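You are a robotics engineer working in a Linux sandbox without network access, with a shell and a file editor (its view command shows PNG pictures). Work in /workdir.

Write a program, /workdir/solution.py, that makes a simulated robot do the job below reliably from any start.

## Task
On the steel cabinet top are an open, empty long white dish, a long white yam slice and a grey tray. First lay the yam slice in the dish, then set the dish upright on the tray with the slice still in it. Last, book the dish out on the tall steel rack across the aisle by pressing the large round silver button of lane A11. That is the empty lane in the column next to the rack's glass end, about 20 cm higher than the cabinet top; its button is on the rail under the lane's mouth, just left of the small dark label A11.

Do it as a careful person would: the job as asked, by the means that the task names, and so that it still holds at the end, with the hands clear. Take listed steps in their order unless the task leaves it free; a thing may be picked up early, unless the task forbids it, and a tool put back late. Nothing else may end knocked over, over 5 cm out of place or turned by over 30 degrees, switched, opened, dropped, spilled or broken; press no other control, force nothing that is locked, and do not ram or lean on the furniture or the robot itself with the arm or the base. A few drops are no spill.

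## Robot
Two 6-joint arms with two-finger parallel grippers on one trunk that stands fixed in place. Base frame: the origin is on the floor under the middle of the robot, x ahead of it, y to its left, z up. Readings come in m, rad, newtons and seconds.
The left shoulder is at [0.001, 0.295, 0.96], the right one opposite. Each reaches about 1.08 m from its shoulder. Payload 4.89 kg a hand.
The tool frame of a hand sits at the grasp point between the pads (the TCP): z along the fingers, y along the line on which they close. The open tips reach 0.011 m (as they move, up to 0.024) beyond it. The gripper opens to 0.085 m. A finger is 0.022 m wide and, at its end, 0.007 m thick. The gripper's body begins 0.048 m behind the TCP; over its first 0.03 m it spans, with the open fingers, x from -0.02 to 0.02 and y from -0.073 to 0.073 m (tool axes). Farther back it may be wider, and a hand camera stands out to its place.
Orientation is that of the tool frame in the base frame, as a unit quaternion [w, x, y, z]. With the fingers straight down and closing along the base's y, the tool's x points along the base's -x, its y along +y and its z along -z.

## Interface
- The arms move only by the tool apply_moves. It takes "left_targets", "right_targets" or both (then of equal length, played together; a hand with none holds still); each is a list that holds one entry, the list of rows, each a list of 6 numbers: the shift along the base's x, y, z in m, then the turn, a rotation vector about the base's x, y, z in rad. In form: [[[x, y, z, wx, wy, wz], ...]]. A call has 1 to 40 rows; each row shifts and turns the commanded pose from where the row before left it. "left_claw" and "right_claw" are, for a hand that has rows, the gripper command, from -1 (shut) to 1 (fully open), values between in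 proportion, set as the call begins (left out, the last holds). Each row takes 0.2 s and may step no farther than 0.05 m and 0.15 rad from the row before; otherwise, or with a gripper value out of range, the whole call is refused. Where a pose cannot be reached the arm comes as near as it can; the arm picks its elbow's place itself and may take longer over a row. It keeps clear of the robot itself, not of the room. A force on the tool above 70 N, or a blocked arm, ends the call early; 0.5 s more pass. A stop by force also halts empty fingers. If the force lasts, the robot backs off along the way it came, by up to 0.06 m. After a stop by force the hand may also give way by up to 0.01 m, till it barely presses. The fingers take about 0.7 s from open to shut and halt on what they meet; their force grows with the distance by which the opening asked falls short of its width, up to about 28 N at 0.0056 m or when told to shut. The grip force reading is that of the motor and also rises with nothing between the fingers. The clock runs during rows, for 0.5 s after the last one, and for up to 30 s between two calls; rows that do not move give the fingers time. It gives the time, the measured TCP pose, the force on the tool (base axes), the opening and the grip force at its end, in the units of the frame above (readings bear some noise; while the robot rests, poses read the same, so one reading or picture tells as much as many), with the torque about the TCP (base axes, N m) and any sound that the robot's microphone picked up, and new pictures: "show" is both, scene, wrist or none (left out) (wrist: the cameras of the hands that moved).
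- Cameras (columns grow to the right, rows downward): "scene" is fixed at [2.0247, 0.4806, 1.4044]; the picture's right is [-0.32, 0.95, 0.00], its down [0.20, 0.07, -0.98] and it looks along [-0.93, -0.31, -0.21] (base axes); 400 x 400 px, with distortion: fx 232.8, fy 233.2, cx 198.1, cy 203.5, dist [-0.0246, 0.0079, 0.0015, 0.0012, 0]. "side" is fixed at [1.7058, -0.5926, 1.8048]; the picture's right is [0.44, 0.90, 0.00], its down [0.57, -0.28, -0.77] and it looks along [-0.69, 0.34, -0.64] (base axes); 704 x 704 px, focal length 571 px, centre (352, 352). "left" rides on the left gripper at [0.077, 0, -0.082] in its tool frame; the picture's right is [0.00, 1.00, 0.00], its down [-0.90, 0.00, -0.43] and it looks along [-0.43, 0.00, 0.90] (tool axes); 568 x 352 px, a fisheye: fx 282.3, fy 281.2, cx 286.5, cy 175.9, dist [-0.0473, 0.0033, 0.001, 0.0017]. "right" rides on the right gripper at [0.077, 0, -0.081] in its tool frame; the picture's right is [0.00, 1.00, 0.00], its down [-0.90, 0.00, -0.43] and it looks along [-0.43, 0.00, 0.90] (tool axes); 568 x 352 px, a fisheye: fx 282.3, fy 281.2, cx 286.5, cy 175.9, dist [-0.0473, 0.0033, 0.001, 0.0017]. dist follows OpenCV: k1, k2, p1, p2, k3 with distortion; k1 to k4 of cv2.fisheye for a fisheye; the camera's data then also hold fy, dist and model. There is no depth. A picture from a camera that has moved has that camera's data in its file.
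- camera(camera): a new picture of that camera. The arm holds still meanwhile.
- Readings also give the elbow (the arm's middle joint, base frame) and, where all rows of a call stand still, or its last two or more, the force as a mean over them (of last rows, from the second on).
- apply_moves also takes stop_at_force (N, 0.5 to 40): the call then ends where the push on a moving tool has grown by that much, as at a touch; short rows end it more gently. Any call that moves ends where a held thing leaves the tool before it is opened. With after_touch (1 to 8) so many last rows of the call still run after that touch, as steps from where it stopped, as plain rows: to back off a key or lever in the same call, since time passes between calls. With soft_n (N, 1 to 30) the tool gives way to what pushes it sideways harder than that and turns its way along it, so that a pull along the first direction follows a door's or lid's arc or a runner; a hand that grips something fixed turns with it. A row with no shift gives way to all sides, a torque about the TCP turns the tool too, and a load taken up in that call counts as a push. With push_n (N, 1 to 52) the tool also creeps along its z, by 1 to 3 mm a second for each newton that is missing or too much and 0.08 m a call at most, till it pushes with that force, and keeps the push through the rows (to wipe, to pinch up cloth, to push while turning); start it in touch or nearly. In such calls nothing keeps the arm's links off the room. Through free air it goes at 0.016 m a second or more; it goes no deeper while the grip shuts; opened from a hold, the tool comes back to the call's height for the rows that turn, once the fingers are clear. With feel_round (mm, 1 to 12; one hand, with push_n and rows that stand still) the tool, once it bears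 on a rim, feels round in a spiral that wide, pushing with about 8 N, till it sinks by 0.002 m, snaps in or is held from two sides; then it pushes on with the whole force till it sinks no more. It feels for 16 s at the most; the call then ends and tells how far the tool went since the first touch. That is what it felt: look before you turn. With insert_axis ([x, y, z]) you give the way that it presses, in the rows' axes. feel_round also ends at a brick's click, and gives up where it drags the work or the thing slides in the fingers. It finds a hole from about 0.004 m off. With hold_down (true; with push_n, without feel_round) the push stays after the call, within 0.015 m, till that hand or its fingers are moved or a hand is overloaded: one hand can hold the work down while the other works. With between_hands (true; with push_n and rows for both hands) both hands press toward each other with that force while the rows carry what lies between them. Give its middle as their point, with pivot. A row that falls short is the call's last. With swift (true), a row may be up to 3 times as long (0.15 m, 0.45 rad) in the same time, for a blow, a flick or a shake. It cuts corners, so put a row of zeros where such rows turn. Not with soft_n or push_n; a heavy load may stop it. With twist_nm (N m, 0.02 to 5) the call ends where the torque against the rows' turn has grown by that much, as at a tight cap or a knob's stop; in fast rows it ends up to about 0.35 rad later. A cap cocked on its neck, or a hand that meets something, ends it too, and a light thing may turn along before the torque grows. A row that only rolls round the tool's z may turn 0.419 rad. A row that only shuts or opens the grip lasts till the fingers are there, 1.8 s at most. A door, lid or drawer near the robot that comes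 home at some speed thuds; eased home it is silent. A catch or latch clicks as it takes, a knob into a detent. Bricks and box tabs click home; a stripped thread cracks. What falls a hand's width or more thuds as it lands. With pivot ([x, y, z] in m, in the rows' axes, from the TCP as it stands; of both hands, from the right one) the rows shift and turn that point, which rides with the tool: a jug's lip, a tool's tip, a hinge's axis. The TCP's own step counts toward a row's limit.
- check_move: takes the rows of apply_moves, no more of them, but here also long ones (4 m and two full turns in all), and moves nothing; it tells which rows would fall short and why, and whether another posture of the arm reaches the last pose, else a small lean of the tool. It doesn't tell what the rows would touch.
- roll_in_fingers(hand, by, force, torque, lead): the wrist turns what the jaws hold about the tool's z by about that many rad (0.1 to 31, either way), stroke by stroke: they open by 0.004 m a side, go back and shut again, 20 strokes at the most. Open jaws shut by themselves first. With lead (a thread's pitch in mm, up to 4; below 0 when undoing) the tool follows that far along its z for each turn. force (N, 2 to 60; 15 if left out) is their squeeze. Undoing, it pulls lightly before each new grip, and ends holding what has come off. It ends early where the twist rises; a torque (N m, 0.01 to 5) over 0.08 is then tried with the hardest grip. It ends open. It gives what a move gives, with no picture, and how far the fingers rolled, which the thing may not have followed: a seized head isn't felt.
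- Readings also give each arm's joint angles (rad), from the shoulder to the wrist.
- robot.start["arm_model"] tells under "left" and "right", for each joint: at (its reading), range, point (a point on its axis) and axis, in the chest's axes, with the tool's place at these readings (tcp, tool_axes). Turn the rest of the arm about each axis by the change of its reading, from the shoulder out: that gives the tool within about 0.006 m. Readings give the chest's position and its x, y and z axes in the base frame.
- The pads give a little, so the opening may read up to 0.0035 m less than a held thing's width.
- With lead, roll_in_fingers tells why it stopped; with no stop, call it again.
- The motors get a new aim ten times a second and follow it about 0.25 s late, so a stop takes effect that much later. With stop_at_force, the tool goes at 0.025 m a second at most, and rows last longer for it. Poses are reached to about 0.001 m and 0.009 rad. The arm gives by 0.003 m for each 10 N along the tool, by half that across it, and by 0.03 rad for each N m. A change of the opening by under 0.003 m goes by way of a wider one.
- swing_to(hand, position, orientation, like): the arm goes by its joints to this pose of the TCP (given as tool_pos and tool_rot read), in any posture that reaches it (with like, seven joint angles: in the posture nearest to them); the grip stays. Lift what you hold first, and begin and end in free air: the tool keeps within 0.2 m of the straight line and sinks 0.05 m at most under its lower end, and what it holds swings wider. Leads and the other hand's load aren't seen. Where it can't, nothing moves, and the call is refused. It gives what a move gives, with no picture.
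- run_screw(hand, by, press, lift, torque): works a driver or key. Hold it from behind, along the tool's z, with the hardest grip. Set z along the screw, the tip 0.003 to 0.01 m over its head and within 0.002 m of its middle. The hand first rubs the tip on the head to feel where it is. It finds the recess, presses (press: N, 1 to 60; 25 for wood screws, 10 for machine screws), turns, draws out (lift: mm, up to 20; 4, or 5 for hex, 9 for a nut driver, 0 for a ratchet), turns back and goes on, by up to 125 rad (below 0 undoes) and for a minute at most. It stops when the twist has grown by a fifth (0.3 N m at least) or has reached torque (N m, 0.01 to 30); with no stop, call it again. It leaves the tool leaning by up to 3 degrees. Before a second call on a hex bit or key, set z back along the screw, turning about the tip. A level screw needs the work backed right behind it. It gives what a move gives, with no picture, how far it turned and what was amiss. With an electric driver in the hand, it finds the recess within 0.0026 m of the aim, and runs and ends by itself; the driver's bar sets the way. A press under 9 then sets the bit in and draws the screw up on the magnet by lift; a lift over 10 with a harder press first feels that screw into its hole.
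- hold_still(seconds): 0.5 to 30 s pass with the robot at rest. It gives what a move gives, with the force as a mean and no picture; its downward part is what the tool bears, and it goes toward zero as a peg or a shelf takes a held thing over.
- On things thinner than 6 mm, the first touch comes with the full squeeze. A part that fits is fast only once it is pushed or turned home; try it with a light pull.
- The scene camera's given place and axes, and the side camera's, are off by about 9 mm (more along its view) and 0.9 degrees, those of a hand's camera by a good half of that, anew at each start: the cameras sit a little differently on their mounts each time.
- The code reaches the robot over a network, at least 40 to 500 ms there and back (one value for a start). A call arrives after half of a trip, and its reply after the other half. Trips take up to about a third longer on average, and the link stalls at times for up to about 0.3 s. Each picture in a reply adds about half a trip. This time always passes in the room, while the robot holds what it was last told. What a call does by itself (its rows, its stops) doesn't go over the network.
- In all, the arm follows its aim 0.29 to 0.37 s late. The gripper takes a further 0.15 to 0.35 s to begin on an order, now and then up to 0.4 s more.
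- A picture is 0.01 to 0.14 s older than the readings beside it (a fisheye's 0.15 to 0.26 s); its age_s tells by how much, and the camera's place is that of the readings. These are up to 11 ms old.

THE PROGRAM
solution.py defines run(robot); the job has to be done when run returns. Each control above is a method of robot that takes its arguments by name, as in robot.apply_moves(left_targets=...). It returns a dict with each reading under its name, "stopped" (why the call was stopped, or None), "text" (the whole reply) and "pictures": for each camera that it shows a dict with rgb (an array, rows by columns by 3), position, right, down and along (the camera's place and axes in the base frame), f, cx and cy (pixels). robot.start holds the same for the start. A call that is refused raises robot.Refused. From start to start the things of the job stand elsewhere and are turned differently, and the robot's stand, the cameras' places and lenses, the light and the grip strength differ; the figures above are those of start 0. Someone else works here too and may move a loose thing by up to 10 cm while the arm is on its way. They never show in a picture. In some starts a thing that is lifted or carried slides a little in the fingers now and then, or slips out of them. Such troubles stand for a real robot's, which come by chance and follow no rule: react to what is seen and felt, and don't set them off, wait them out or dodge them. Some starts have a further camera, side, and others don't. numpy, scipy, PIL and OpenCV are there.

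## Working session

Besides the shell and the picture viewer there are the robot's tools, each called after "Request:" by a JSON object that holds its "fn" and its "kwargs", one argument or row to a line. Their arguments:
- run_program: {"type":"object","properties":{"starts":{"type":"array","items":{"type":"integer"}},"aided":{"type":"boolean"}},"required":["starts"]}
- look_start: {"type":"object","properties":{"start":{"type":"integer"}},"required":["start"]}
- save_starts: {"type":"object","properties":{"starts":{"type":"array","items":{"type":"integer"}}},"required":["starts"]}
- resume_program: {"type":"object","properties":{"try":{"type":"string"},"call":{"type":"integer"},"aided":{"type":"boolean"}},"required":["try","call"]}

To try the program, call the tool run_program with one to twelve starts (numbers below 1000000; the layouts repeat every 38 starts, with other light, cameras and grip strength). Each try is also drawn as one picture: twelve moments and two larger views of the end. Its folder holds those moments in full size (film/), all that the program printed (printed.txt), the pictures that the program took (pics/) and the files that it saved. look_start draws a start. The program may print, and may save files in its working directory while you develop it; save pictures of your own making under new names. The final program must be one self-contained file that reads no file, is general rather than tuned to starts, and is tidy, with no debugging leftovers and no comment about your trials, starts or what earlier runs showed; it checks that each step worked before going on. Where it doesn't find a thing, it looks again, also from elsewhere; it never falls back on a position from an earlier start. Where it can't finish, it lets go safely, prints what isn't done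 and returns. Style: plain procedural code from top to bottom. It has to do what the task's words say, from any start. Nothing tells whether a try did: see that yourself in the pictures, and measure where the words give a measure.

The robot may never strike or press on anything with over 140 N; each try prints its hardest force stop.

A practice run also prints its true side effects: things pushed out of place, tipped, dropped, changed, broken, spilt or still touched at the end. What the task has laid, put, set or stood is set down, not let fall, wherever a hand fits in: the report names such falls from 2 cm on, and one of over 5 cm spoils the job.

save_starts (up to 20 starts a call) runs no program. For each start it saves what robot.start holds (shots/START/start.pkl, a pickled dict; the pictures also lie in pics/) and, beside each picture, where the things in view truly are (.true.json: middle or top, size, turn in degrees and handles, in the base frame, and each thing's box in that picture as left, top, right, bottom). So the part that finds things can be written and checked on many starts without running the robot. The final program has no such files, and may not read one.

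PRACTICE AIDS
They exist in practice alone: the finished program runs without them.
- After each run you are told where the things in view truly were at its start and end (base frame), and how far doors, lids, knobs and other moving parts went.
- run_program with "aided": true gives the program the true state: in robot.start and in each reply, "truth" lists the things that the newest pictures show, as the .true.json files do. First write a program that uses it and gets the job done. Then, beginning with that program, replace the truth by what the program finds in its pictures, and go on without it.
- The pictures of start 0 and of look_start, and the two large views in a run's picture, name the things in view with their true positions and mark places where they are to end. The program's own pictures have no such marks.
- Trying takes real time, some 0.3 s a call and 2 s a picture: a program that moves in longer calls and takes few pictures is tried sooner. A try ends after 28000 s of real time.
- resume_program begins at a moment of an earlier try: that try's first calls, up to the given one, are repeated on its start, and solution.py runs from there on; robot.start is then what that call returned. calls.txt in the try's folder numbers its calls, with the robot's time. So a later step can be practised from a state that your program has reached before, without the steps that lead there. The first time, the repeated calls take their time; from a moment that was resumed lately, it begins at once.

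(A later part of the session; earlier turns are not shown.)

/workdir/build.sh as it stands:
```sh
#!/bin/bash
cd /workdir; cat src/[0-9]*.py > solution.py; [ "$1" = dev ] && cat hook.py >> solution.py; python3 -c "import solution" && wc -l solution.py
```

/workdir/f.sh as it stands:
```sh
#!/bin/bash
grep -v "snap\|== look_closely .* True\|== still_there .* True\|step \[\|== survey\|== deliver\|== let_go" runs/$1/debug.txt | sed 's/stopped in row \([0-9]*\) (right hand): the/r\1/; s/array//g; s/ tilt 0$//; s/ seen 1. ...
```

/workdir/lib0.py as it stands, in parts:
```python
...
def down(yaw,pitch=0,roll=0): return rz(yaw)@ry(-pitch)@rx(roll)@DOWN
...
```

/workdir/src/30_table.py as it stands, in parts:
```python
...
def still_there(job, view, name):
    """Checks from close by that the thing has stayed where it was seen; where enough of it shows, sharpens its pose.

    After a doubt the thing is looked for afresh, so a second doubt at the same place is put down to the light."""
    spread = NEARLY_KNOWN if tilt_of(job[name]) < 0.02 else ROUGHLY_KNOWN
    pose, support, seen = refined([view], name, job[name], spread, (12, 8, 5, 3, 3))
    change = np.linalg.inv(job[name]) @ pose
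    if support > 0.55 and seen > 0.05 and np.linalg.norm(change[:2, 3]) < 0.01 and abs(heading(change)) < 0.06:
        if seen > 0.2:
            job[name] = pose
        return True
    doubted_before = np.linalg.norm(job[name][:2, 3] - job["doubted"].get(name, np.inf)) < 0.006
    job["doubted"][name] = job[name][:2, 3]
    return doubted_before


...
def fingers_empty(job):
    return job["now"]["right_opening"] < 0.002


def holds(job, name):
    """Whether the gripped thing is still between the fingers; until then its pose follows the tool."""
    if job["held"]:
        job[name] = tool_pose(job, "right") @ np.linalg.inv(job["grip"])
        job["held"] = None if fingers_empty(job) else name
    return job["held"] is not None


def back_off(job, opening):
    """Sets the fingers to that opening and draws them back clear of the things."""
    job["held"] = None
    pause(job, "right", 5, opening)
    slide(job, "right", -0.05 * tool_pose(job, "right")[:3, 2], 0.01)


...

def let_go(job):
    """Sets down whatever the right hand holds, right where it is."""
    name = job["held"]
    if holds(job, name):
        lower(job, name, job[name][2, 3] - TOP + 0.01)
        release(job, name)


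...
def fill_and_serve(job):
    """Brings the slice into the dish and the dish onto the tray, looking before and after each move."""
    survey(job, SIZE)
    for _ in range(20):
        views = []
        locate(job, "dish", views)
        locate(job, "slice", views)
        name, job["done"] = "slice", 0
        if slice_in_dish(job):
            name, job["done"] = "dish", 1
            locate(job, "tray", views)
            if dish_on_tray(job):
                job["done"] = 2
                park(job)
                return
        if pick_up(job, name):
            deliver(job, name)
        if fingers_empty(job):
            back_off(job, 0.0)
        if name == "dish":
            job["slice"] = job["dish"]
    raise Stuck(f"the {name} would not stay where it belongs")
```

```bash
cd /workdir && ./f.sh 017_start132 '10,50' | cut -c1-150; echo; ./f.sh 017_start140 '1,200' | grep -A5 "FAULT" | cut -c1-150
```

```text
62 track slice (0.656 -0.860 0.940 y66 t0) sup 0.886 seen 0.473 moved [-0.847 0.726 -0.222] err[0 1 -0 y0.3]
64 == pick_up slice True
64 FAULT move dish [ 0.051 0. 0. 0. 0. -0. ]
66 in hand slice (0.656 -0.859 0.985 y66 t0) sup 0.862 slid [ 0.919 0.338 -2.099 1.628 -2.034 -7.508] err[2 2 -3 y-0.1]
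66 plan slice ('grip', ([ 0.001, -0.001, 0.025]), ([-0.003, -0.003, -1. ]), 'spot', '(0.000 0.000 0.004 y0 t0)')
82 in hand slice (0.673 -0.311 0.973 y83 t0) sup 0.923 slid [ -3.737 -0.283 -12.854 2.167 -0.028 -44.977] err[1 1 -2 y0.5]
85 STOP right r9 force on the tool changed by as muc heard None [ 0.674 -0.307 0.994] [ 0.1 -0.4 1.7] 0.049
85 lower slice asked 0.043 went 0.018
95 search dish 1 (0.671 -0.355 0.940 y86 t0) sup 0.917 err[0 1 -0 y0.3]
95 search slice 1 (0.672 -0.350 0.944 y83 t0) sup 1.0 err[0 -1 -0 y0.5]
95 == slice_in_dish True
100 search tray 1 (0.980 -0.454 0.940 y161 t0) sup 0.93 seen 0.826 err[1 -0 0 y0.3]
100 == dish_on_tray False
100 plan dish ('grip', ([0.002, 0.047, 0.039]), ([-0.139, -0.307, -0.942]), 'spot', '(0.000 0.000 0.004 y0 t0)')
107 track dish (0.670 -0.355 0.940 y86 t0) sup 0.933 seen 0.446 moved [-0.001 1.427 -0.114] err[0 -0 -0 y0.3]
107 track slice (0.670 -0.350 0.944 y83 t0) sup 0.97 seen 0.71 moved [0.346 1.848 0.054] err[0 1 -0 y0.3]
117 track dish (0.671 -0.355 0.940 y86 t0) sup 0.977 seen 0.256 moved [ 0.013 -1.191 0.202] err[0 -1 -0 y0.3]
117 track slice (0.672 -0.347 0.944 y84 t0) sup 0.891 seen 0.495 moved [ 2.703 -2.459 0.097] err[3 1 -0 y0.5]
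119 == pick_up dish True
119 FAULT move tray [-0.007 0.044 0. 0. 0. 0.09 ]
120 in hand dish (0.670 -0.355 0.981 y87 t1) sup 0.974 slid [-0.147 0.472 0.882 11.559 -3.841 5.483] err[-0 -1 1 y0.6]
120 plan dish ('grip', ([0.001, 0.048, 0.039]), ([-0.138, -0.303, -0.943]), 'spot', '(0.012 0.000 0.004 y0 t0)')
128 in hand dish (0.960 -0.495 0.981 y167 t1) sup 0.997 slid [-0.067 0.588 1.144 18.005 0.421 1.024] err[-0 -1 2 y-0.3]
128 track tray (0.972 -0.498 0.940 y167 t0) sup 0.562 seen 0.116 moved [-0. -0.135 -0. ] err[-6 43 0 y6.1]
134 STOP right r15 force on the tool changed by as mu heard None [ 0.949 -0.542 0.983] [-0.7 -0.6 -2.6] 0.005
134 lower dish asked 0.046 went 0.036
142 search dish 1 (0.961 -0.494 0.944 y167 t0) sup 0.95 seen 0.833 err[-0 0 -0 y-0.1]
142 search slice 1 (0.957 -0.491 0.948 y164 t0) sup 1.0 err[0 -0 -0 y0.1]
142 == slice_in_dish True
146 search tray 1 (0.980 -0.454 0.940 y161 t0) sup 0.957 seen 0.841 err[2 -0 -0 y0.1]
146 == dish_on_tray True

64 FAULT move dish [-0.073 0. 0. 0. 0. 0. ]
65 in hand slice (0.657 -0.798 0.986 y2 t1) sup 0.932 slid [ -0.289 -0.115 -2.152 3.706 -12.294 4.462] err[-0 -1 -2 y0.7]
65 plan slice ('grip', ([0.001, 0. , 0.027]), ([ 0.001, -0.006, -1. ]), 'spot', '(0.000 0.000 0.004 y0 t0)')
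71 STOP right r15 held thing left the tool; the comm heard None [ 0.709 -0.578 1.012] [ 0.5 -0.4 -0.6] 0.0
79 search dish 1 (0.713 -0.467 0.940 y94 t0) sup 0.881 err[1 0 0 y-0.3]
79 search slice 1 (0.686 -0.659 0.944 y1 t0) sup 0.71 err[-3 2 4 y0.5]
--
169 FAULT move tray [-0.068 -0.058 0. 0. 0. 0.061]
171 in hand dish (0.718 -0.467 0.980 y94 t1) sup 0.998 slid [-0.045 0.729 0.615 7.833 -0.65 -0.302] err[1 -0 0 y-0.0]
171 plan dish ('grip', ([-0.001, 0.049, 0.039]), ([-0.002, -0.308, -0.951]), 'spot', '(0.000 0.032 0.004 y0 t0)')
178 in hand dish (0.982 -0.653 0.981 y87 t0) sup 0.997 slid [-0.098 0.652 0.631 8.86 -4.568 0.213] err[1 -0 1 y0.4]
178 track tray (1.007 -0.655 0.940 y90 t0) sup 0.659 seen 0.319 moved [-0.038 7.067 -0.015] err[69 50 -0 y6.1]
183 STOP right r12 force on the tool changed by as mu heard None [ 0.927 -0.654 0.992] [ 0.4 0.9 -3.7] 0.005
```

```bash
cd /workdir && python3 - <<'E'
p='src/30_table.py'; s=open(p).read()
def rep(a,b):
    global s
    assert s.count(a)==1,(s.count(a),a); s=s.replace(a,b)
rep('''        job["held"] = None if fingers_empty(job) else name
''','''        if fingers_empty(job):
            print(f"The {name} has slipped out of the fingers.")
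            job["held"] = None
''')
rep('''    doubted_before = np''','''    print(f"The {name} does not show where it was seen.")
    doubted_before = np''')
rep('''< 8:
            let_go(job)''','''< 8:
            print(f"The {name} is not held well and is set down.")
            let_go(job)''')
rep('''    back_off(job, opening)
    return False''','''    print(f"The fingers got no grip on the {name}.")
    back_off(job, opening)
    return False''')
open(p,'w').write(s)
E
./build.sh; awk 'length>120' solution.py | wc -l; grep -n -i "start\b\|trial\|debug\|open(" solution.py; sed -n '/picking up and setting down/,/finding lane A11/p' solution.py | head -125
```

```text
1044 solution.py
0
131:def path_between(hand, start, goal, step=0.04, turn=0.12, pivot=np.zeros(3)):
133:    _, _, z, w = Rotation.from_matrix(goal[:3, :3] @ start[:3, :3].T).as_quat()
135:    first, last = carried(start, pivot), carried(goal, pivot)
137:        lean = Rotation.from_matrix(euler(-yaw) @ goal[:3, :3] @ start[:3, :3].T).as_rotvec()
144:        rotations = euler(share * yaw) @ Rotation.from_rotvec(np.outer(share, lean)).as_matrix() @ start[:3, :3]
1036:    job = {"robot": robot, "now": robot.start, "mount": {"left": np.eye(4), "right": np.eye(4)}, "held": None,
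# ---------------------------------------------------------------- picking up and setting down

# The least slide in the fingers that the camera tells reliably: along x, y, z and about them.
LEAST_SLIDE = {"slice": (0.006, np.inf, 0.005, np.inf, 0.085, np.inf),
               "dish": (np.inf, 0.004, 0.005, 0.06, 0.03, np.inf)}


def fingers_empty(job):
    return job["now"]["right_opening"] < 0.002


def holds(job, name):
    """Whether the gripped thing is still between the fingers; until then its pose follows the tool."""
    if job["held"]:
        job[name] = tool_pose(job, "right") @ np.linalg.inv(job["grip"])
        if fingers_empty(job):
            print(f"The {name} has slipped out of the fingers.")
            job["held"] = None
    return job["held"] is not None


def back_off(job, opening):
    """Sets the fingers to that opening and draws them back clear of the things."""
    job["held"] = None
    pause(job, "right", 5, opening)
    slide(job, "right", -0.05 * tool_pose(job, "right")[:3, 2], 0.01)


def lower(job, name, depth):
    """Lowers the held thing until it bears, by depth at most, and tells how far it went."""
    height = tool_pose(job, "right")[2, 3]
    slide(job, "right", -depth * UP, 0.003, touch=4 if name == "slice" else 6)
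    return height - tool_pose(job, "right")[2, 3]


def release(job, name):
    if holds(job, name):
        back_off(job, job["now"]["right_opening"] + (0.007 if name == "slice" else 0.01))


def let_go(job):
    """Sets down whatever the right hand holds, right where it is."""
    name = job["held"]
    if holds(job, name):
        lower(job, name, job[name][2, 3] - TOP + 0.01)
        release(job, name)


def unmoved(job, name):
    """Looks whether the thing, and the slice in it, still lies where it was seen."""
    view = snap(job, "right")
    return still_there(job, view, name) and (name == "slice" or still_there(job, view, "slice"))


def pick_up(job, name):
    """Grips the thing and lifts it to carrying height; False where it has to be looked for again."""
    grips, costs = slice_grips(job) if name == "slice" else dish_grips(job)
    for tried in job["tried"][name]:
        costs = costs + 0.5 * (np.abs(grips - tried).max(axis=(1, 2)) < 0.001)
    planned = plan(job, name, grips, costs)
    if planned is None:
        raise Stuck(f"the arm cannot reach to bring the {name} to the {DESTINATION[name]}")
    grip = planned[0]
    job["tried"][name].append(grip)
    opening = 0.015 if name == "dish" else 0.061 if outside(job, "dish", job["slice"][:3, 3]) < 0.05 else 0.07
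    above = go(job, "right", backed(job[name] @ grip, 0.06), FULL_OPENING if name == "slice" else opening)
    if not (above and unmoved(job, name)):
        return False
    goal = job[name] @ grip
    if go(job, "right", backed(goal, 0.04), opening) and pause(job, "right"):
        go(job, "right", goal, touch=5, step=0.005)
    if np.linalg.norm((tool_pose(job, "right") - goal)[:3, 3]) < 0.011:
        pause(job, "right", 1, 0.0)
        narrowest, widest = GRIPPED_WIDTH[name]
        if unmoved(job, name) and narrowest < job["now"]["right_opening"] < widest:
            job["held"], job["grip"] = name, np.linalg.inv(job[name]) @ tool_pose(job, "right")
            lowest = carried(job[name], FOOT[name])[:, 2].min()
            slide(job, "right", max(TOP + CARRY_HEIGHT[name] - lowest, 0.015) * UP, 0.01)
            return holds(job, name)
    print(f"The fingers got no grip on the {name}.")
    back_off(job, opening)
    return False


def check_hold(job, name):
    """A view with the thing in hand, from which its grip is corrected for any slide.

    Where it has slid to the fingertips or does not show as it should, it is set down to be gripped anew."""
    view = snap(job, "right")
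    if holds(job, name):
        change, support = slide_in_hand(view, name, job[name])
        if support > 0.7:
            job[name] = nudged(job[name], change * (np.abs(change) > LEAST_SLIDE[name]))
            job["grip"] = np.linalg.inv(job[name]) @ view["tool"]
        view["blockers"].append((name, job[name]))
        if (support <= 0.7 or change[2] < -0.01) and len(job["tried"][name]) < 8:
            print(f"The {name} is not held well and is set down.")
            let_go(job)
    return view


def carry_to(job, name, pose):
    """Carries the held thing to just above the pose; True where it arrives.

    The slice travels aslant to its final heading, as it would roll off a rim that ran along under it."""
    stops = [shifted(pose, (CARRY_HEIGHT[name] - FLOOR_THICKNESS) * UP)]
    if name == "slice" and np.linalg.norm((pose - job[name])[:2, 3]) > 0.02:
        turn = wrapped(heading(job[name]) - heading(pose))
        aslant = nudged(stops[0], [0, 0, 0, 0, 0, np.copysign(np.clip(abs(turn), 1.0, 2.1), turn)])
        stops = [frame(np.r_[job[name][:2, 3], aslant[2, 3]], aslant[:3, :3]), aslant] + stops
    for stop in stops:
        arrived = go(job, "right", stop @ job["grip"], step=0.02, turn=0.1, pivot=np.linalg.inv(job["grip"])[:3, 3])
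        if not holds(job, name):
            return False
    return arrived


def find_destination(job, name):
    """Looks for a destination that has been moved, by carrying the held thing to and fro over its last place."""
    target, middle, views = DESTINATION[name], tool_pose(job, "right"), []
    for along, across in ((-0.12, 0), (0, 0.07), (0.12, 0), (0, -0.07)):
        shift = euler(heading(middle)) @ [along, across, 0]
        if holds(job, name) and go(job, "right", shifted(middle, np.outer([1, 0.6, 0.3], shift)), step=0.02):
            views.append(check_hold(job, name))
    if not (holds(job, name) and views):
```

```bash
cd /workdir && sed -i 's/between the fingers; until then its pose follows the tool/between the fingers; while it is, its pose follows the tool/' src/30_table.py && ./build.sh && md5sum solution.py
```

```text
1044 solution.py
179c40e4a877d70e05ed6f430250cec0  solution.py
```

Request:
{"fn": "run_program", "kwargs": {
  "starts": [389,390,391,392,393,394,395,396,398,399,400,401]
}}

```text
start 389: the program ran to its end; ended at 228 s after 120 calls; force stops 0; side effects: none; picture: runs/018_start389/film.png
truly, at the start (base frame, m): yam slice middle [0.65, -0.601, 0.952], turned 60.0 degrees; long dish middle [0.716, -0.274, 0.958], turned 57.0 degrees; service tray middle [1.038, -0.601, 0.95], turned 98.0 degrees
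truly, at the end (base frame, m): yam slice middle [1.006, -0.604, 0.96], turned 99.0 degrees; long dish middle [1.005, -0.604, 0.962], turned 99.0 degrees; service tray middle [1.038, -0.601, 0.95], turned 98.0 degrees; lane a eleven button middle [0.555, 0.884, 1.149], slid to -0.0 (shut 0.0, open 0.004); lane a twelve button middle [0.555, 0.884, 1.254], slid to -0.0 (shut 0.0, open 0.004); lane a ten button middle [0.555, 0.884, 1.044], slid to -0.0 (shut 0.0, open 0.004); lane b eleven button middle [0.665, 0.884, 1.149], slid to -0.0 (shut 0.0, open 0.004); lane b ten button middle [0.665, 0.884, 1.044], slid to -0.0 (shut 0.0, open 0.004); lane a thirteen button middle [0.555, 0.884, 1.359], slid to -0.0 (shut 0.0, open 0.004); lane a nine button middle [0.555, 0.884, 0.939], slid to -0.0 (shut 0.0, open 0.004); lane c eleven button middle [0.775, 0.884, 1.149], slid to -0.0 (shut 0.0, open 0.004); lane b thirteen button middle [0.665, 0.884, 1.359], slid to -0.0 (shut 0.0, open 0.004); lane b nine button middle [0.665, 0.884, 0.939], slid to -0.0 (shut 0.0, open 0.004); lane c twelve button middle [0.775, 0.884, 1.254], slid to -0.0 (shut 0.0, open 0.004); lane c ten button middle [0.775, 0.884, 1.044], slid to -0.0 (shut 0.0, open 0.004); dish lid middle [0.555, 1.048, 1.115], turned -90.0 degrees
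truly, parts that move: top tool drawer unit drawer slides from 0 (shut) to 480 (open) mm: 0 at the start, 0 to 0 on the way, 0 at the end; lane a eleven button slides from 0 (shut) to 4 (open) mm: -0 at the start, -0 to 4 on the way, -0 at the end; lane c eleven button slides from 0 (shut) to 4 (open) mm: -0 at the start, -0 to -0 on the way, -0 at the end; lane c ten button slides from 0 (shut) to 4 (open) mm: -0 at the start, -0 to -0 on the way, -0 at the end; lane b fourteen button slides from 0 (shut) to 4 (open) mm: -0 at the start, -0 to -0 on the way, -0 at the end; lane c nine button slides from 0 (shut) to 4 (open) mm: -0 at the start, -0 to -0 on the way, -0 at the end; lane a twelve button slides from 0 (shut) to 4 (open) mm: -0 at the start, -0 to -0 on the way, -0 at the end; lane b eleven button slides from 0 (shut) to 4 (open) mm: -0 at the start, -0 to -0 on the way, -0 at the end
Done: the slice is in the dish, the dish is on the tray and lane A11 is booked out.

start 390: the program ran to its end; ended at 303 s after 155 calls; force stops 0; side effects: none; picture: runs/018_start390/film.png
truly, at the start (base frame, m): yam slice middle [0.857, -0.742, 0.952], turned 166.0 degrees; long dish middle [0.654, -0.504, 0.958], turned 62.0 degrees; service tray middle [0.968, -0.401, 0.95], turned 97.0 degrees; lane a eleven button middle [0.555, 0.834, 1.149], slid to -0.0 (shut 0.0, open 0.004)
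truly, at the end (base frame, m): yam slice middle [0.965, -0.403, 0.96], turned -83.0 degrees; long dish middle [0.962, -0.402, 0.962], turned 98.0 degrees; service tray middle [0.968, -0.401, 0.95], turned 97.0 degrees; lane a eleven button middle [0.555, 0.834, 1.149], slid to -0.0 (shut 0.0, open 0.004); lane a ten button middle [0.555, 0.834, 1.044], slid to -0.0 (shut 0.0, open 0.004); lane a twelve button middle [0.555, 0.834, 1.254], slid to -0.0 (shut 0.0, open 0.004); lane b eleven button middle [0.665, 0.834, 1.149], slid to -0.0 (shut 0.0, open 0.004); lane b ten button middle [0.665, 0.834, 1.044], slid to -0.0 (shut 0.0, open 0.004); lane b twelve button middle [0.665, 0.834, 1.254], slid to -0.0 (shut 0.0, open 0.004); lane a nine button middle [0.555, 0.834, 0.939], slid to -0.0 (shut 0.0, open 0.004); lane a thirteen button middle [0.555, 0.834, 1.359], slid to -0.0 (shut 0.0, open 0.004); lane c eleven button middle [0.775, 0.834, 1.149], slid to -0.0 (shut 0.0, open 0.004); lane b nine button middle [0.665, 0.834, 0.939], slid to -0.0 (shut 0.0, open 0.004); lane b thirteen button middle [0.665, 0.834, 1.359], slid to -0.0 (shut 0.0, open 0.004); lane c ten button middle [0.775, 0.834, 1.044], slid to -0.0 (shut 0.0, open 0.004); lane c twelve button middle [0.775, 0.834, 1.254], slid to -0.0 (shut 0.0, open 0.004)
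truly, parts that move: lane a eleven button slides from 0 (shut) to 4 (open) mm: -0 at the start, -0 to 4 on the way, -0 at the end; top tool drawer unit drawer slides from 0 (shut) to 480 (open) mm: 0 at the start, 0 to 0 on the way, 0 at the end; second tool drawer unit drawer slides from 0 (shut) to 480 (open) mm: 0 at the start, 0 to 0 on the way, 0 at the end; lane a twelve button slides from 0 (shut) to 4 (open) mm: -0 at the start, -0 to -0 on the way, -0 at the end; lane b eleven button slides from 0 (shut) to 4 (open) mm: -0 at the start, -0 to -0 on the way, -0 at the end; lane b twelve button slides from 0 (shut) to 4 (open) mm: -0 at the start, -0 to -0 on the way, -0 at the end; lane a thirteen button slides from 0 (shut) to 4 (open) mm: -0 at the start, -0 to -0 on the way, -0 at the end; lane c eleven button slides from 0 (shut) to 4 (open) mm: -0 at the start, -0 to -0 on the way, -0 at the end
The fingers got no grip on the slice.
The dish does not show where it was seen.
The fingers got no grip on the dish.
Done: the slice is in the dish, the dish is on the tray and lane A11 is booked out.

start 391: the program ran to its end; ended at 232 s after 118 calls; force stops 0; side effects: none; picture: runs/018_start391/film.png
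truly, at the start (base frame, m): yam slice middle [0.873, -0.848, 0.952], turned -70.0 degrees; long dish middle [0.71, -0.383, 0.958], turned -85.0 degrees; service tray middle [0.986, -0.345, 0.95], turned -92.0 degrees; lane a eleven button middle [0.605, 0.834, 1.149], slid to -0.0 (shut 0.0, open 0.004)
truly, at the end (base frame, m): yam slice middle [0.982, -0.346, 0.96], turned -93.0 degrees; long dish middle [0.982, -0.346, 0.962], turned -92.0 degrees; service tray middle [0.986, -0.345, 0.95], turned -92.0 degrees; lane a eleven button middle [0.605, 0.834, 1.149], slid to -0.0 (shut 0.0, open 0.004); lane a ten button middle [0.605, 0.834, 1.044], slid to -0.0 (shut 0.0, open 0.004); lane a twelve button middle [0.605, 0.834, 1.254], slid to -0.0 (shut 0.0, open 0.004); lane b eleven button middle [0.715, 0.834, 1.149], slid to -0.0 (shut 0.0, open 0.004); lane b ten button middle [0.715, 0.834, 1.044], slid to -0.0 (shut 0.0, open 0.004); lane b twelve button middle [0.715, 0.834, 1.254], slid to -0.0 (shut 0.0, open 0.004); lane a nine button middle [0.605, 0.834, 0.939], slid to -0.0 (shut 0.0, open 0.004); lane a thirteen button middle [0.605, 0.834, 1.359], slid to -0.0 (shut 0.0, open 0.004); lane c eleven button middle [0.825, 0.834, 1.149], slid to -0.0 (shut 0.0, open 0.004); lane b nine button middle [0.715, 0.834, 0.939], slid to -0.0 (shut 0.0, open 0.004); lane b thirteen button middle [0.715, 0.834, 1.359], slid to -0.0 (shut 0.0, open 0.004); lane c ten button middle [0.825, 0.834, 1.044], slid to -0.0 (shut 0.0, open 0.004); lane c twelve button middle [0.825, 0.834, 1.254], slid to -0.0 (shut 0.0, open 0.004)
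truly, parts that move: lane a eleven button slides from 0 (shut) to 4 (open) mm: -0 at the start, -0 to 4 on the way, -0 at the end; top tool drawer unit drawer slides from 0 (shut) to 480 (open) mm: 0 at the start, 0 to 0 on the way, 0 at the end; second tool drawer unit drawer slides from 0 (shut) to 480 (open) mm: 0 at the start, 0 to 0 on the way, 0 at the end; lane a twelve button slides from 0 (shut) to 4 (open) mm: -0 at the start, -0 to -0 on the way, -0 at the end; lane b eleven button slides from 0 (shut) to 4 (open) mm: -0 at the start, -0 to -0 on the way, -0 at the end; lane b twelve button slides from 0 (shut) to 4 (open) mm: -0 at the start, -0 to -0 on the way, -0 at the end; lane a thirteen button slides from 0 (shut) to 4 (open) mm: -0 at the start, -0 to -0 on the way, -0 at the end; lane b ten button slides from 0 (shut) to 4 (open) mm: -0 at the start, -0 to -0 on the way, -0 at the end
Done: the slice is in the dish, the dish is on the tray and lane A11 is booked out.

start 392: the program ran to its end; ended at 229 s after 121 calls; force stops 0; side effects: none; picture: runs/018_start392/film.png
truly, at the start (base frame, m): yam slice middle [0.805, -0.702, 0.952], turned 77.0 degrees; long dish middle [0.735, -0.406, 0.958], turned -124.0 degrees; service tray middle [1.085, -0.356, 0.95], turned -85.0 degrees; lane a eleven button middle [0.555, 0.834, 1.149], slid to -0.0 (shut 0.0, open 0.004)
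truly, at the end (base frame, m): yam slice middle [1.036, -0.362, 0.96], turned 95.0 degrees; long dish middle [1.036, -0.361, 0.962], turned -85.0 degrees; service tray middle [1.085, -0.356, 0.95], turned -85.0 degrees; lane a eleven button middle [0.555, 0.834, 1.149], slid to -0.0 (shut 0.0, open 0.004); lane a ten button middle [0.555, 0.834, 1.044], slid to -0.0 (shut 0.0, open 0.004); lane a twelve button middle [0.555, 0.834, 1.254], slid to -0.0 (shut 0.0, open 0.004); lane b eleven button middle [0.665, 0.834, 1.149], slid to -0.0 (shut 0.0, open 0.004); lane b ten button middle [0.665, 0.834, 1.044], slid to -0.0 (shut 0.0, open 0.004); lane b twelve button middle [0.665, 0.834, 1.254], slid to -0.0 (shut 0.0, open 0.004); lane a nine button middle [0.555, 0.834, 0.939], slid to -0.0 (shut 0.0, open 0.004); lane a thirteen button middle [0.555, 0.834, 1.359], slid to -0.0 (shut 0.0, open 0.004); lane c eleven button middle [0.775, 0.834, 1.149], slid to -0.0 (shut 0.0, open 0.004); lane b nine button middle [0.665, 0.834, 0.939], slid to -0.0 (shut 0.0, open 0.004); lane b thirteen button middle [0.665, 0.834, 1.359], slid to -0.0 (shut 0.0, open 0.004); lane c ten button middle [0.775, 0.834, 1.044], slid to -0.0 (shut 0.0, open 0.004); lane c twelve button middle [0.775, 0.834, 1.254], slid to -0.0 (shut 0.0, open 0.004)
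truly, parts that move: lane a eleven button slides from 0 (shut) to 4 (open) mm: -0 at the start, -0 to 4 on the way, -0 at the end; top tool drawer unit drawer slides from 0 (shut) to 480 (open) mm: 0 at the start, 0 to 0 on the way, 0 at the end; lane a twelve button slides from 0 (shut) to 4 (open) mm: -0 at the start, -0 to -0 on the way, -0 at the end; lane b eleven button slides from 0 (shut) to 4 (open) mm: -0 at the start, -0 to -0 on the way, -0 at the end; lane b ten button slides from 0 (shut) to 4 (open) mm: -0 at the start, -0 to -0 on the way, -0 at the end; lane b twelve button slides from 0 (shut) to 4 (open) mm: -0 at the start, -0 to -0 on the way, -0 at the end; lane a thirteen button slides from 0 (shut) to 4 (open) mm: -0 at the start, -0 to -0 on the way, -0 at the end; lane c eleven button slides from 0 (shut) to 4 (open) mm: -0 at the start, -0 to -0 on the way, -0 at the end
Done: the slice is in the dish, the dish is on the tray and lane A11 is booked out.

start 393: the program ran to its end; ended at 206 s after 115 calls; force stops 0; side effects: none; picture: runs/018_start393/film.png
truly, at the start (base frame, m): yam slice middle [0.83, -0.735, 0.952], turned -24.0 degrees; long dish middle [0.723, -0.324, 0.958], turned 139.0 degrees; service tray middle [1.038, -0.355, 0.95], turned -90.0 degrees; lane a eleven button middle [0.605, 0.784, 1.149], slid to -0.0 (shut 0.0, open 0.004)
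truly, at the end (base frame, m): yam slice middle [1.037, -0.358, 0.96], turned -91.0 degrees; long dish middle [1.039, -0.357, 0.962], turned 89.0 degrees; service tray middle [1.038, -0.355, 0.95], turned -90.0 degrees; lane a eleven button middle [0.605, 0.784, 1.149], slid to -0.0 (shut 0.0, open 0.004); lane a twelve button middle [0.605, 0.784, 1.254], slid to -0.0 (shut 0.0, open 0.004); lane a ten button middle [0.605, 0.784, 1.044], slid to -0.0 (shut 0.0, open 0.004); lane b eleven button middle [0.715, 0.784, 1.149], slid to -0.0 (shut 0.0, open 0.004); lane b ten button middle [0.715, 0.784, 1.044], slid to -0.0 (shut 0.0, open 0.004); lane a thirteen button middle [0.605, 0.784, 1.359], slid to -0.0 (shut 0.0, open 0.004); lane a nine button middle [0.605, 0.784, 0.939], slid to -0.0 (shut 0.0, open 0.004); lane c eleven button middle [0.825, 0.784, 1.149], slid to -0.0 (shut 0.0, open 0.004); lane b thirteen button middle [0.715, 0.784, 1.359], slid to -0.0 (shut 0.0, open 0.004); lane b nine button middle [0.715, 0.784, 0.939], slid to -0.0 (shut 0.0, open 0.004); dish lid middle [0.605, 0.948, 1.115], turned -90.0 degrees; lane c twelve button middle [0.825, 0.784, 1.254], slid to -0.0 (shut 0.0, open 0.004); lane c ten button middle [0.825, 0.784, 1.044], slid to -0.0 (shut 0.0, open 0.004)
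truly, parts that move: lane a eleven button slides from 0 (shut) to 4 (open) mm: -0 at the start, -0 to 4 on the way, -0 at the end; top tool drawer unit drawer slides from 0 (shut) to 480 (open) mm: 0 at the start, 0 to 0 on the way, 0 at the end; lane b eleven button slides from 0 (shut) to 4 (open) mm: -0 at the start, -0 to -0 on the way, -0 at the end; lane b twelve button slides from 0 (shut) to 4 (open) mm: -0 at the start, -0 to -0 on the way, -0 at the end; lane b ten button slides from 0 (shut) to 4 (open) mm: -0 at the start, -0 to -0 on the way, -0 at the end; lane c eleven button slides from 0 (shut) to 4 (open) mm: -0 at the start, -0 to -0 on the way, -0 at the end; lane c twelve button slides from 0 (shut) to 4 (open) mm: -0 at the start, -0 to -0 on the way, -0 at the end; lane b nine button slides from 0 (shut) to 4 (open) mm: -0 at the start, -0 to -0 on the way, -0 at the end
Done: the slice is in the dish, the dish is on the tray and lane A11 is booked out.

start 394: the program ran to its end; ended at 216 s after 117 calls; force stops 0; side effects: none; picture: runs/018_start394/film.png
truly, at the start (base frame, m): yam slice middle [0.7, -0.975, 0.952], turned -147.0 degrees; long dish middle [0.747, -0.462, 0.958], turned -79.0 degrees; service tray middle [1.045, -0.48, 0.95], turned 103.0 degrees; lane a eleven button middle [0.555, 0.784, 1.149], slid to -0.0 (shut 0.0, open 0.004)
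truly, at the end (base frame, m): yam slice middle [1.015, -0.488, 0.96], turned -76.0 degrees; long dish middle [1.015, -0.487, 0.962], turned -76.0 degrees; service tray middle [1.045, -0.48, 0.95], turned 103.0 degrees; lane a eleven button middle [0.555, 0.784, 1.149], slid to -0.0 (shut 0.0, open 0.004); lane a twelve button middle [0.555, 0.784, 1.254], slid to -0.0 (shut 0.0, open 0.004); lane a ten button middle [0.555, 0.784, 1.044], slid to -0.0 (shut 0.0, open 0.004); lane b eleven button middle [0.665, 0.784, 1.149], slid to -0.0 (shut 0.0, open 0.004); lane b twelve button middle [0.665, 0.784, 1.254], slid to -0.0 (shut 0.0, open 0.004); lane b ten button middle [0.665, 0.784, 1.044], slid to -0.0 (shut 0.0, open 0.004); lane a thirteen button middle [0.555, 0.784, 1.359], slid to -0.0 (shut 0.0, open 0.004); lane a nine button middle [0.555, 0.784, 0.939], slid to -0.0 (shut 0.0, open 0.004); lane c eleven button middle [0.775, 0.784, 1.149], slid to -0.0 (shut 0.0, open 0.004); lane b thirteen button middle [0.665, 0.784, 1.359], slid to -0.0 (shut 0.0, open 0.004); lane b nine button middle [0.665, 0.784, 0.939], slid to -0.0 (shut 0.0, open 0.004); lane c twelve button middle [0.775, 0.784, 1.254], slid to -0.0 (shut 0.0, open 0.004); lane c ten button middle [0.775, 0.784, 1.044], slid to -0.0 (shut 0.0, open 0.004)
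truly, parts that move: lane a eleven button slides from 0 (shut) to 4 (open) mm: -0 at the start, -0 to 4 on the way, -0 at the end; top tool drawer unit drawer slides from 0 (shut) to 480 (open) mm: 0 at the start, 0 to 0 on the way, 0 at the end; second tool drawer unit drawer slides from 0 (shut) to 480 (open) mm: 0 at the start, 0 to 0 on the way, 0 at the end; lane a thirteen button slides from 0 (shut) to 4 (open) mm: -0 at the start, -0 to -0 on the way, -0 at the end; lane a twelve button slides from 0 (shut) to 4 (open) mm: -0 at the start, -0 to -0 on the way, -0 at the end; lane b eleven button slides from 0 (shut) to 4 (open) mm: -0 at the start, -0 to -0 on the way, -0 at the end; lane b twelve button slides from 0 (shut) to 4 (open) mm: -0 at the start, -0 to -0 on the way, -0 at the end; lane b ten button slides from 0 (shut) to 4 (open) mm: -0 at the start, -0 to -0 on the way, -0 at the end
Done: the slice is in the dish, the dish is on the tray and lane A11 is booked out.

start 395: the program ran to its end; ended at 270 s after 151 calls; force stops 0; side effects: none; picture: runs/018_start395/film.png
truly, at the start (base frame, m): yam slice middle [0.76, -0.969, 0.952], turned -117.0 degrees; long dish middle [0.67, -0.332, 0.958], turned 48.0 degrees; service tray middle [1.045, -0.417, 0.95], turned 91.0 degrees
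truly, at the end (base frame, m): yam slice middle [1.025, -0.412, 0.96], turned -91.0 degrees; long dish middle [1.017, -0.414, 0.962], turned 90.0 degrees; service tray middle [1.045, -0.417, 0.95], turned 91.0 degrees; lane a eleven button middle [0.555, 0.834, 1.149], slid to -0.0 (shut 0.0, open 0.004); lane a ten button middle [0.555, 0.834, 1.044], slid to -0.0 (shut 0.0, open 0.004); lane a twelve button middle [0.555, 0.834, 1.254], slid to -0.0 (shut 0.0, open 0.004); lane b eleven button middle [0.665, 0.834, 1.149], slid to -0.0 (shut 0.0, open 0.004); lane b ten button middle [0.665, 0.834, 1.044], slid to -0.0 (shut 0.0, open 0.004); lane b twelve button middle [0.665, 0.834, 1.254], slid to -0.0 (shut 0.0, open 0.004); lane a nine button middle [0.555, 0.834, 0.939], slid to -0.0 (shut 0.0, open 0.004); lane a thirteen button middle [0.555, 0.834, 1.359], slid to -0.0 (shut 0.0, open 0.004); lane c eleven button middle [0.775, 0.834, 1.149], slid to -0.0 (shut 0.0, open 0.004); lane b nine button middle [0.665, 0.834, 0.939], slid to -0.0 (shut 0.0, open 0.004); lane b thirteen button middle [0.665, 0.834, 1.359], slid to -0.0 (shut 0.0, open 0.004); lane c ten button middle [0.775, 0.834, 1.044], slid to -0.0 (shut 0.0, open 0.004); lane c twelve button middle [0.775, 0.834, 1.254], slid to -0.0 (shut 0.0, open 0.004)
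truly, parts that move: top tool drawer unit drawer slides from 0 (shut) to 480 (open) mm: 0 at the start, 0 to 0 on the way, 0 at the end; second tool drawer unit drawer slides from 0 (shut) to 480 (open) mm: 0 at the start, 0 to 0 on the way, 0 at the end; lane a eleven button slides from 0 (shut) to 4 (open) mm: -0 at the start, -0 to 4 on the way, -0 at the end; lane b twelve button slides from 0 (shut) to 4 (open) mm: -0 at the start, -0 to -0 on the way, -0 at the end; lane a thirteen button slides from 0 (shut) to 4 (open) mm: -0 at the start, -0 to -0 on the way, -0 at the end; lane c eleven button slides from 0 (shut) to 4 (open) mm: -0 at the start, -0 to -0 on the way, -0 at the end; lane b thirteen button slides from 0 (shut) to 4 (open) mm: -0 at the start, -0 to -0 on the way, -0 at the end; lane c ten button slides from 0 (shut) to 4 (open) mm: -0 at the start, -0 to -0 on the way, -0 at the end
The dish has slipped out of the fingers.
Done: the slice is in the dish, the dish is on the tray and lane A11 is booked out.

start 396: the program ran to its end; ended at 244 s after 120 calls; force stops 0; side effects: none; picture: runs/018_start396/film.png
truly, at the start (base frame, m): yam slice middle [0.681, -0.843, 0.952], turned -158.0 degrees; long dish middle [0.682, -0.291, 0.958], turned -158.0 degrees; service tray middle [1.065, -0.392, 0.95], turned 104.0 degrees; lane a eleven button middle [0.555, 0.834, 1.149], slid to -0.0 (shut 0.0, open 0.004)
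truly, at the end (base frame, m): yam slice middle [1.036, -0.399, 0.96], turned -75.0 degrees; long dish middle [1.034, -0.398, 0.962], turned -75.0 degrees; service tray middle [1.065, -0.392, 0.95], turned 104.0 degrees; lane a eleven button middle [0.555, 0.834, 1.149], slid to -0.0 (shut 0.0, open 0.004); lane a ten button middle [0.555, 0.834, 1.044], slid to -0.0 (shut 0.0, open 0.004); lane a twelve button middle [0.555, 0.834, 1.254], slid to -0.0 (shut 0.0, open 0.004); lane b eleven button middle [0.665, 0.834, 1.149], slid to -0.0 (shut 0.0, open 0.004); lane b ten button middle [0.665, 0.834, 1.044], slid to -0.0 (shut 0.0, open 0.004); lane b twelve button middle [0.665, 0.834, 1.254], slid to -0.0 (shut 0.0, open 0.004); lane a nine button middle [0.555, 0.834, 0.939], slid to -0.0 (shut 0.0, open 0.004); lane a thirteen button middle [0.555, 0.834, 1.359], slid to -0.0 (shut 0.0, open 0.004); lane c eleven button middle [0.775, 0.834, 1.149], slid to -0.0 (shut 0.0, open 0.004); lane b nine button middle [0.665, 0.834, 0.939], slid to -0.0 (shut 0.0, open 0.004); lane b thirteen button middle [0.665, 0.834, 1.359], slid to -0.0 (shut 0.0, open 0.004); lane c ten button middle [0.775, 0.834, 1.044], slid to -0.0 (shut 0.0, open 0.004); lane c twelve button middle [0.775, 0.834, 1.254], slid to -0.0 (shut 0.0, open 0.004)
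truly, parts that move: lane a eleven button slides from 0 (shut) to 4 (open) mm: -0 at the start, -0 to 4 on the way, -0 at the end; top tool drawer unit drawer slides from 0 (shut) to 480 (open) mm: 0 at the start, 0 to 0 on the way, 0 at the end; second tool drawer unit drawer slides from 0 (shut) to 480 (open) mm: 0 at the start, 0 to 0 on the way, 0 at the end; lane a ten button slides from 0 (shut) to 4 (open) mm: -0 at the start, -0 to -0 on the way, -0 at the end; lane a twelve button slides from 0 (shut) to 4 (open) mm: -0 at the start, -0 to -0 on the way, -0 at the end; lane b eleven button slides from 0 (shut) to 4 (open) mm: -0 at the start, -0 to -0 on the way, -0 at the end; lane b ten button slides from 0 (shut) to 4 (open) mm: -0 at the start, -0 to -0 on the way, -0 at the end; lane b twelve button slides from 0 (shut) to 4 (open) mm: -0 at the start, -0 to -0 on the way, -0 at the end
Done: the slice is in the dish, the dish is on the tray and lane A11 is booked out.

start 398: the program ran to its end; ended at 277 s after 122 calls; force stops 0; side effects: none; picture: runs/018_start398/film.png
truly, at the start (base frame, m): yam slice middle [0.657, -0.861, 0.952], turned 66.0 degrees; long dish middle [0.67, -0.358, 0.958], turned -94.0 degrees; service tray middle [0.981, -0.455, 0.95], turned 161.0 degrees; lane a eleven button middle [0.505, 0.834, 1.149], slid to -0.0 (shut 0.0, open 0.004)
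truly, at the end (base frame, m): yam slice middle [0.981, -0.455, 0.96], turned -19.0 degrees; long dish middle [0.98, -0.456, 0.962], turned 161.0 degrees; service tray middle [0.981, -0.455, 0.95], turned 161.0 degrees; lane a eleven button middle [0.505, 0.834, 1.149], slid to -0.0 (shut 0.0, open 0.004); lane a ten button middle [0.505, 0.834, 1.044], slid to -0.0 (shut 0.0, open 0.004); lane a twelve button middle [0.505, 0.834, 1.254], slid to -0.0 (shut 0.0, open 0.004); lane b eleven button middle [0.615, 0.834, 1.149], slid to -0.0 (shut 0.0, open 0.004); lane b ten button middle [0.615, 0.834, 1.044], slid to -0.0 (shut 0.0, open 0.004); lane b twelve button middle [0.615, 0.834, 1.254], slid to -0.0 (shut 0.0, open 0.004); lane a nine button middle [0.505, 0.834, 0.939], slid to -0.0 (shut 0.0, open 0.004); lane a thirteen button middle [0.505, 0.834, 1.359], slid to -0.0 (shut 0.0, open 0.004); lane c eleven button middle [0.725, 0.834, 1.149], slid to -0.0 (shut 0.0, open 0.004); lane b nine button middle [0.615, 0.834, 0.939], slid to -0.0 (shut 0.0, open 0.004); lane b thirteen button middle [0.615, 0.834, 1.359], slid to -0.0 (shut 0.0, open 0.004); lane c ten button middle [0.725, 0.834, 1.044], slid to -0.0 (shut 0.0, open 0.004); lane c twelve button middle [0.725, 0.834, 1.254], slid to -0.0 (shut 0.0, open 0.004)
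truly, parts that move: lane a eleven button slides from 0 (shut) to 4 (open) mm: -0 at the start, -0 to 4 on the way, -0 at the end; top tool drawer unit drawer slides from 0 (shut) to 480 (open) mm: 0 at the start, 0 to 0 on the way, 0 at the end; second tool drawer unit drawer slides from 0 (shut) to 480 (open) mm: 0 at the start, 0 to 0 on the way, 0 at the end; lane a ten button slides from 0 (shut) to 4 (open) mm: -0 at the start, -0 to -0 on the way, -0 at the end; lane b eleven button slides from 0 (shut) to 4 (open) mm: -0 at the start, -0 to -0 on the way, -0 at the end; lane a twelve button slides from 0 (shut) to 4 (open) mm: -0 at the start, -0 to -0 on the way, -0 at the end; lane b ten button slides from 0 (shut) to 4 (open) mm: -0 at the start, -0 to -0 on the way, -0 at the end; lane b twelve button slides from 0 (shut) to 4 (open) mm: -0 at the start, -0 to -0 on the way, -0 at the end
Done: the slice is in the dish, the dish is on the tray and lane A11 is booked out.

start 399: the program ran to its end; ended at 239 s after 122 calls; force stops 0; side effects: none; picture: runs/018_start399/film.png
truly, at the start (base frame, m): yam slice middle [0.61, -0.79, 0.952], turned 82.0 degrees; long dish middle [0.661, -0.518, 0.958], turned 84.0 degrees; service tray middle [1.016, -0.519, 0.95], turned -58.0 degrees; lane a eleven button middle [0.555, 0.834, 1.149], slid to -0.0 (shut 0.0, open 0.004)
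truly, at the end (base frame, m): yam slice middle [0.991, -0.534, 0.96], turned 122.0 degrees; long dish middle [0.99, -0.534, 0.962], turned 122.0 degrees; service tray middle [1.016, -0.519, 0.95], turned -58.0 degrees; lane a eleven button middle [0.555, 0.834, 1.149], slid to -0.0 (shut 0.0, open 0.004); lane a ten button middle [0.555, 0.834, 1.044], slid to -0.0 (shut 0.0, open 0.004); lane a twelve button middle [0.555, 0.834, 1.254], slid to -0.0 (shut 0.0, open 0.004); lane b eleven button middle [0.665, 0.834, 1.149], slid to -0.0 (shut 0.0, open 0.004); lane b ten button middle [0.665, 0.834, 1.044], slid to -0.0 (shut 0.0, open 0.004); lane b twelve button middle [0.665, 0.834, 1.254], slid to -0.0 (shut 0.0, open 0.004); lane a nine button middle [0.555, 0.834, 0.939], slid to -0.0 (shut 0.0, open 0.004); lane a thirteen button middle [0.555, 0.834, 1.359], slid to -0.0 (shut 0.0, open 0.004); lane c eleven button middle [0.775, 0.834, 1.149], slid to -0.0 (shut 0.0, open 0.004); lane b nine button middle [0.665, 0.834, 0.939], slid to -0.0 (shut 0.0, open 0.004); lane b thirteen button middle [0.665, 0.834, 1.359], slid to -0.0 (shut 0.0, open 0.004); lane c ten button middle [0.775, 0.834, 1.044], slid to -0.0 (shut 0.0, open 0.004); lane c twelve button middle [0.775, 0.834, 1.254], slid to -0.0 (shut 0.0, open 0.004)
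truly, parts that move: lane a eleven button slides from 0 (shut) to 4 (open) mm: -0 at the start, -0 to 4 on the way, -0 at the end; top tool drawer unit drawer slides from 0 (shut) to 480 (open) mm: 0 at the start, 0 to 0 on the way, 0 at the end; lane a twelve button slides from 0 (shut) to 4 (open) mm: -0 at the start, -0 to -0 on the way, -0 at the end; lane a ten button slides from 0 (shut) to 4 (open) mm: -0 at the start, -0 to -0 on the way, -0 at the end; lane b eleven button slides from 0 (shut) to 4 (open) mm: -0 at the start, -0 to -0 on the way, -0 at the end; lane b twelve button slides from 0 (shut) to 4 (open) mm: -0 at the start, -0 to -0 on the way, -0 at the end; lane a thirteen button slides from 0 (shut) to 4 (open) mm: -0 at the start, -0 to -0 on the way, -0 at the end; lane b ten button slides from 0 (shut) to 4 (open) mm: -0 at the start, -0 to -0 on the way, -0 at the end
Done: the slice is in the dish, the dish is on the tray and lane A11 is booked out.

start 400: the program ran to its end; ended at 218 s after 115 calls; force stops 0; side effects: none; picture: runs/018_start400/film.png
truly, at the start (base frame, m): yam slice middle [0.736, -0.841, 0.952], turned 75.0 degrees; long dish middle [0.726, -0.446, 0.958], turned -142.0 degrees; service tray middle [1.108, -0.377, 0.95], turned -92.0 degrees; lane a eleven button middle [0.605, 0.784, 1.149], slid to -0.0 (shut 0.0, open 0.004)
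truly, at the end (base frame, m): yam slice middle [1.059, -0.377, 0.96], turned 89.0 degrees; long dish middle [1.058, -0.376, 0.962], turned -90.0 degrees; service tray middle [1.108, -0.377, 0.95], turned -92.0 degrees; lane a eleven button middle [0.605, 0.784, 1.149], slid to -0.0 (shut 0.0, open 0.004); lane a twelve button middle [0.605, 0.784, 1.254], slid to -0.0 (shut 0.0, open 0.004); lane a ten button middle [0.605, 0.784, 1.044], slid to -0.0 (shut 0.0, open 0.004); lane b eleven button middle [0.715, 0.784, 1.149], slid to -0.0 (shut 0.0, open 0.004); lane b twelve button middle [0.715, 0.784, 1.254], slid to -0.0 (shut 0.0, open 0.004); lane b ten button middle [0.715, 0.784, 1.044], slid to -0.0 (shut 0.0, open 0.004); lane a thirteen button middle [0.605, 0.784, 1.359], slid to -0.0 (shut 0.0, open 0.004); lane a nine button middle [0.605, 0.784, 0.939], slid to -0.0 (shut 0.0, open 0.004); lane c eleven button middle [0.825, 0.784, 1.149], slid to -0.0 (shut 0.0, open 0.004); lane b thirteen button middle [0.715, 0.784, 1.359], slid to -0.0 (shut 0.0, open 0.004); lane b nine button middle [0.715, 0.784, 0.939], slid to -0.0 (shut 0.0, open 0.004); lane c twelve button middle [0.825, 0.784, 1.254], slid to -0.0 (shut 0.0, open 0.004); dish lid middle [0.605, 0.948, 1.115], turned -90.0 degrees
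truly, parts that move: lane a eleven button slides from 0 (shut) to 4 (open) mm: -0 at the start, -0 to 4 on the way, -0 at the end; top tool drawer unit drawer slides from 0 (shut) to 480 (open) mm: 0 at the start, 0 to 0 on the way, 0 at the end; second tool drawer unit drawer slides from 0 (shut) to 480 (open) mm: 0 at the start, 0 to 0 on the way, 0 at the end; lane a twelve button slides from 0 (shut) to 4 (open) mm: -0 at the start, -0 to -0 on the way, -0 at the end; lane a ten button slides from 0 (shut) to 4 (open) mm: -0 at the start, -0 to -0 on the way, -0 at the end; lane b eleven button slides from 0 (shut) to 4 (open) mm: -0 at the start, -0 to -0 on the way, -0 at the end; lane b twelve button slides from 0 (shut) to 4 (open) mm: -0 at the start, -0 to -0 on the way, -0 at the end; lane a thirteen button slides from 0 (shut) to 4 (open) mm: -0 at the start, -0 to -0 on the way, -0 at the end
Done: the slice is in the dish, the dish is on the tray and lane A11 is booked out.

start 401: the program ran to its end; ended at 267 s after 134 calls; force stops 0; side effects: none; picture: runs/018_start401/film.png
truly, at the start (base frame, m): yam slice middle [0.813, -0.821, 0.952], turned 29.0 degrees; long dish middle [0.769, -0.517, 0.958], turned 99.0 degrees; service tray middle [1.05, -0.455, 0.95], turned 108.0 degrees
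truly, at the end (base frame, m): yam slice middle [1.021, -0.465, 0.96], turned 107.0 degrees; long dish middle [1.02, -0.465, 0.962], turned 109.0 degrees; service tray middle [1.05, -0.455, 0.95], turned 108.0 degrees; lane a eleven button middle [0.605, 0.784, 1.149], slid to -0.0 (shut 0.0, open 0.004); lane a twelve button middle [0.605, 0.784, 1.254], slid to -0.0 (shut 0.0, open 0.004); lane a ten button middle [0.605, 0.784, 1.044], slid to -0.0 (shut 0.0, open 0.004); lane b eleven button middle [0.715, 0.784, 1.149], slid to -0.0 (shut 0.0, open 0.004); lane b ten button middle [0.715, 0.784, 1.044], slid to -0.0 (shut 0.0, open 0.004); lane a thirteen button middle [0.605, 0.784, 1.359], slid to -0.0 (shut 0.0, open 0.004); lane a nine button middle [0.605, 0.784, 0.939], slid to -0.0 (shut 0.0, open 0.004); lane c eleven button middle [0.825, 0.784, 1.149], slid to -0.0 (shut 0.0, open 0.004); lane b thirteen button middle [0.715, 0.784, 1.359], slid to -0.0 (shut 0.0, open 0.004); lane b nine button middle [0.715, 0.784, 0.939], slid to -0.0 (shut 0.0, open 0.004); dish lid middle [0.605, 0.948, 1.115], turned -90.0 degrees; lane c twelve button middle [0.825, 0.784, 1.254], slid to -0.0 (shut 0.0, open 0.004); lane c ten button middle [0.825, 0.784, 1.044], slid to -0.0 (shut 0.0, open 0.004)
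truly, parts that move: top tool drawer unit drawer slides from 0 (shut) to 480 (open) mm: 0 at the start, 0 to 0 on the way, 0 at the end; second tool drawer unit drawer slides from 0 (shut) to 480 (open) mm: 0 at the start, 0 to 0 on the way, 0 at the end; lane a eleven button slides from 0 (shut) to 4 (open) mm: -0 at the start, -0 to 4 on the way, -0 at the end; lane b eleven button slides from 0 (shut) to 4 (open) mm: -0 at the start, -0 to -0 on the way, -0 at the end; lane b ten button slides from 0 (shut) to 4 (open) mm: -0 at the start, -0 to -0 on the way, -0 at the end; lane b thirteen button slides from 0 (shut) to 4 (open) mm: -0 at the start, -0 to -0 on the way, -0 at the end; lane c eleven button slides from 0 (shut) to 4 (open) mm: -0 at the start, -0 to -0 on the way, -0 at the end; lane c twelve button slides from 0 (shut) to 4 (open) mm: -0 at the start, -0 to -0 on the way, -0 at the end
The slice does not show where it was seen.
Done: the slice is in the dish, the dish is on the tray and lane A11 is booked out.
```

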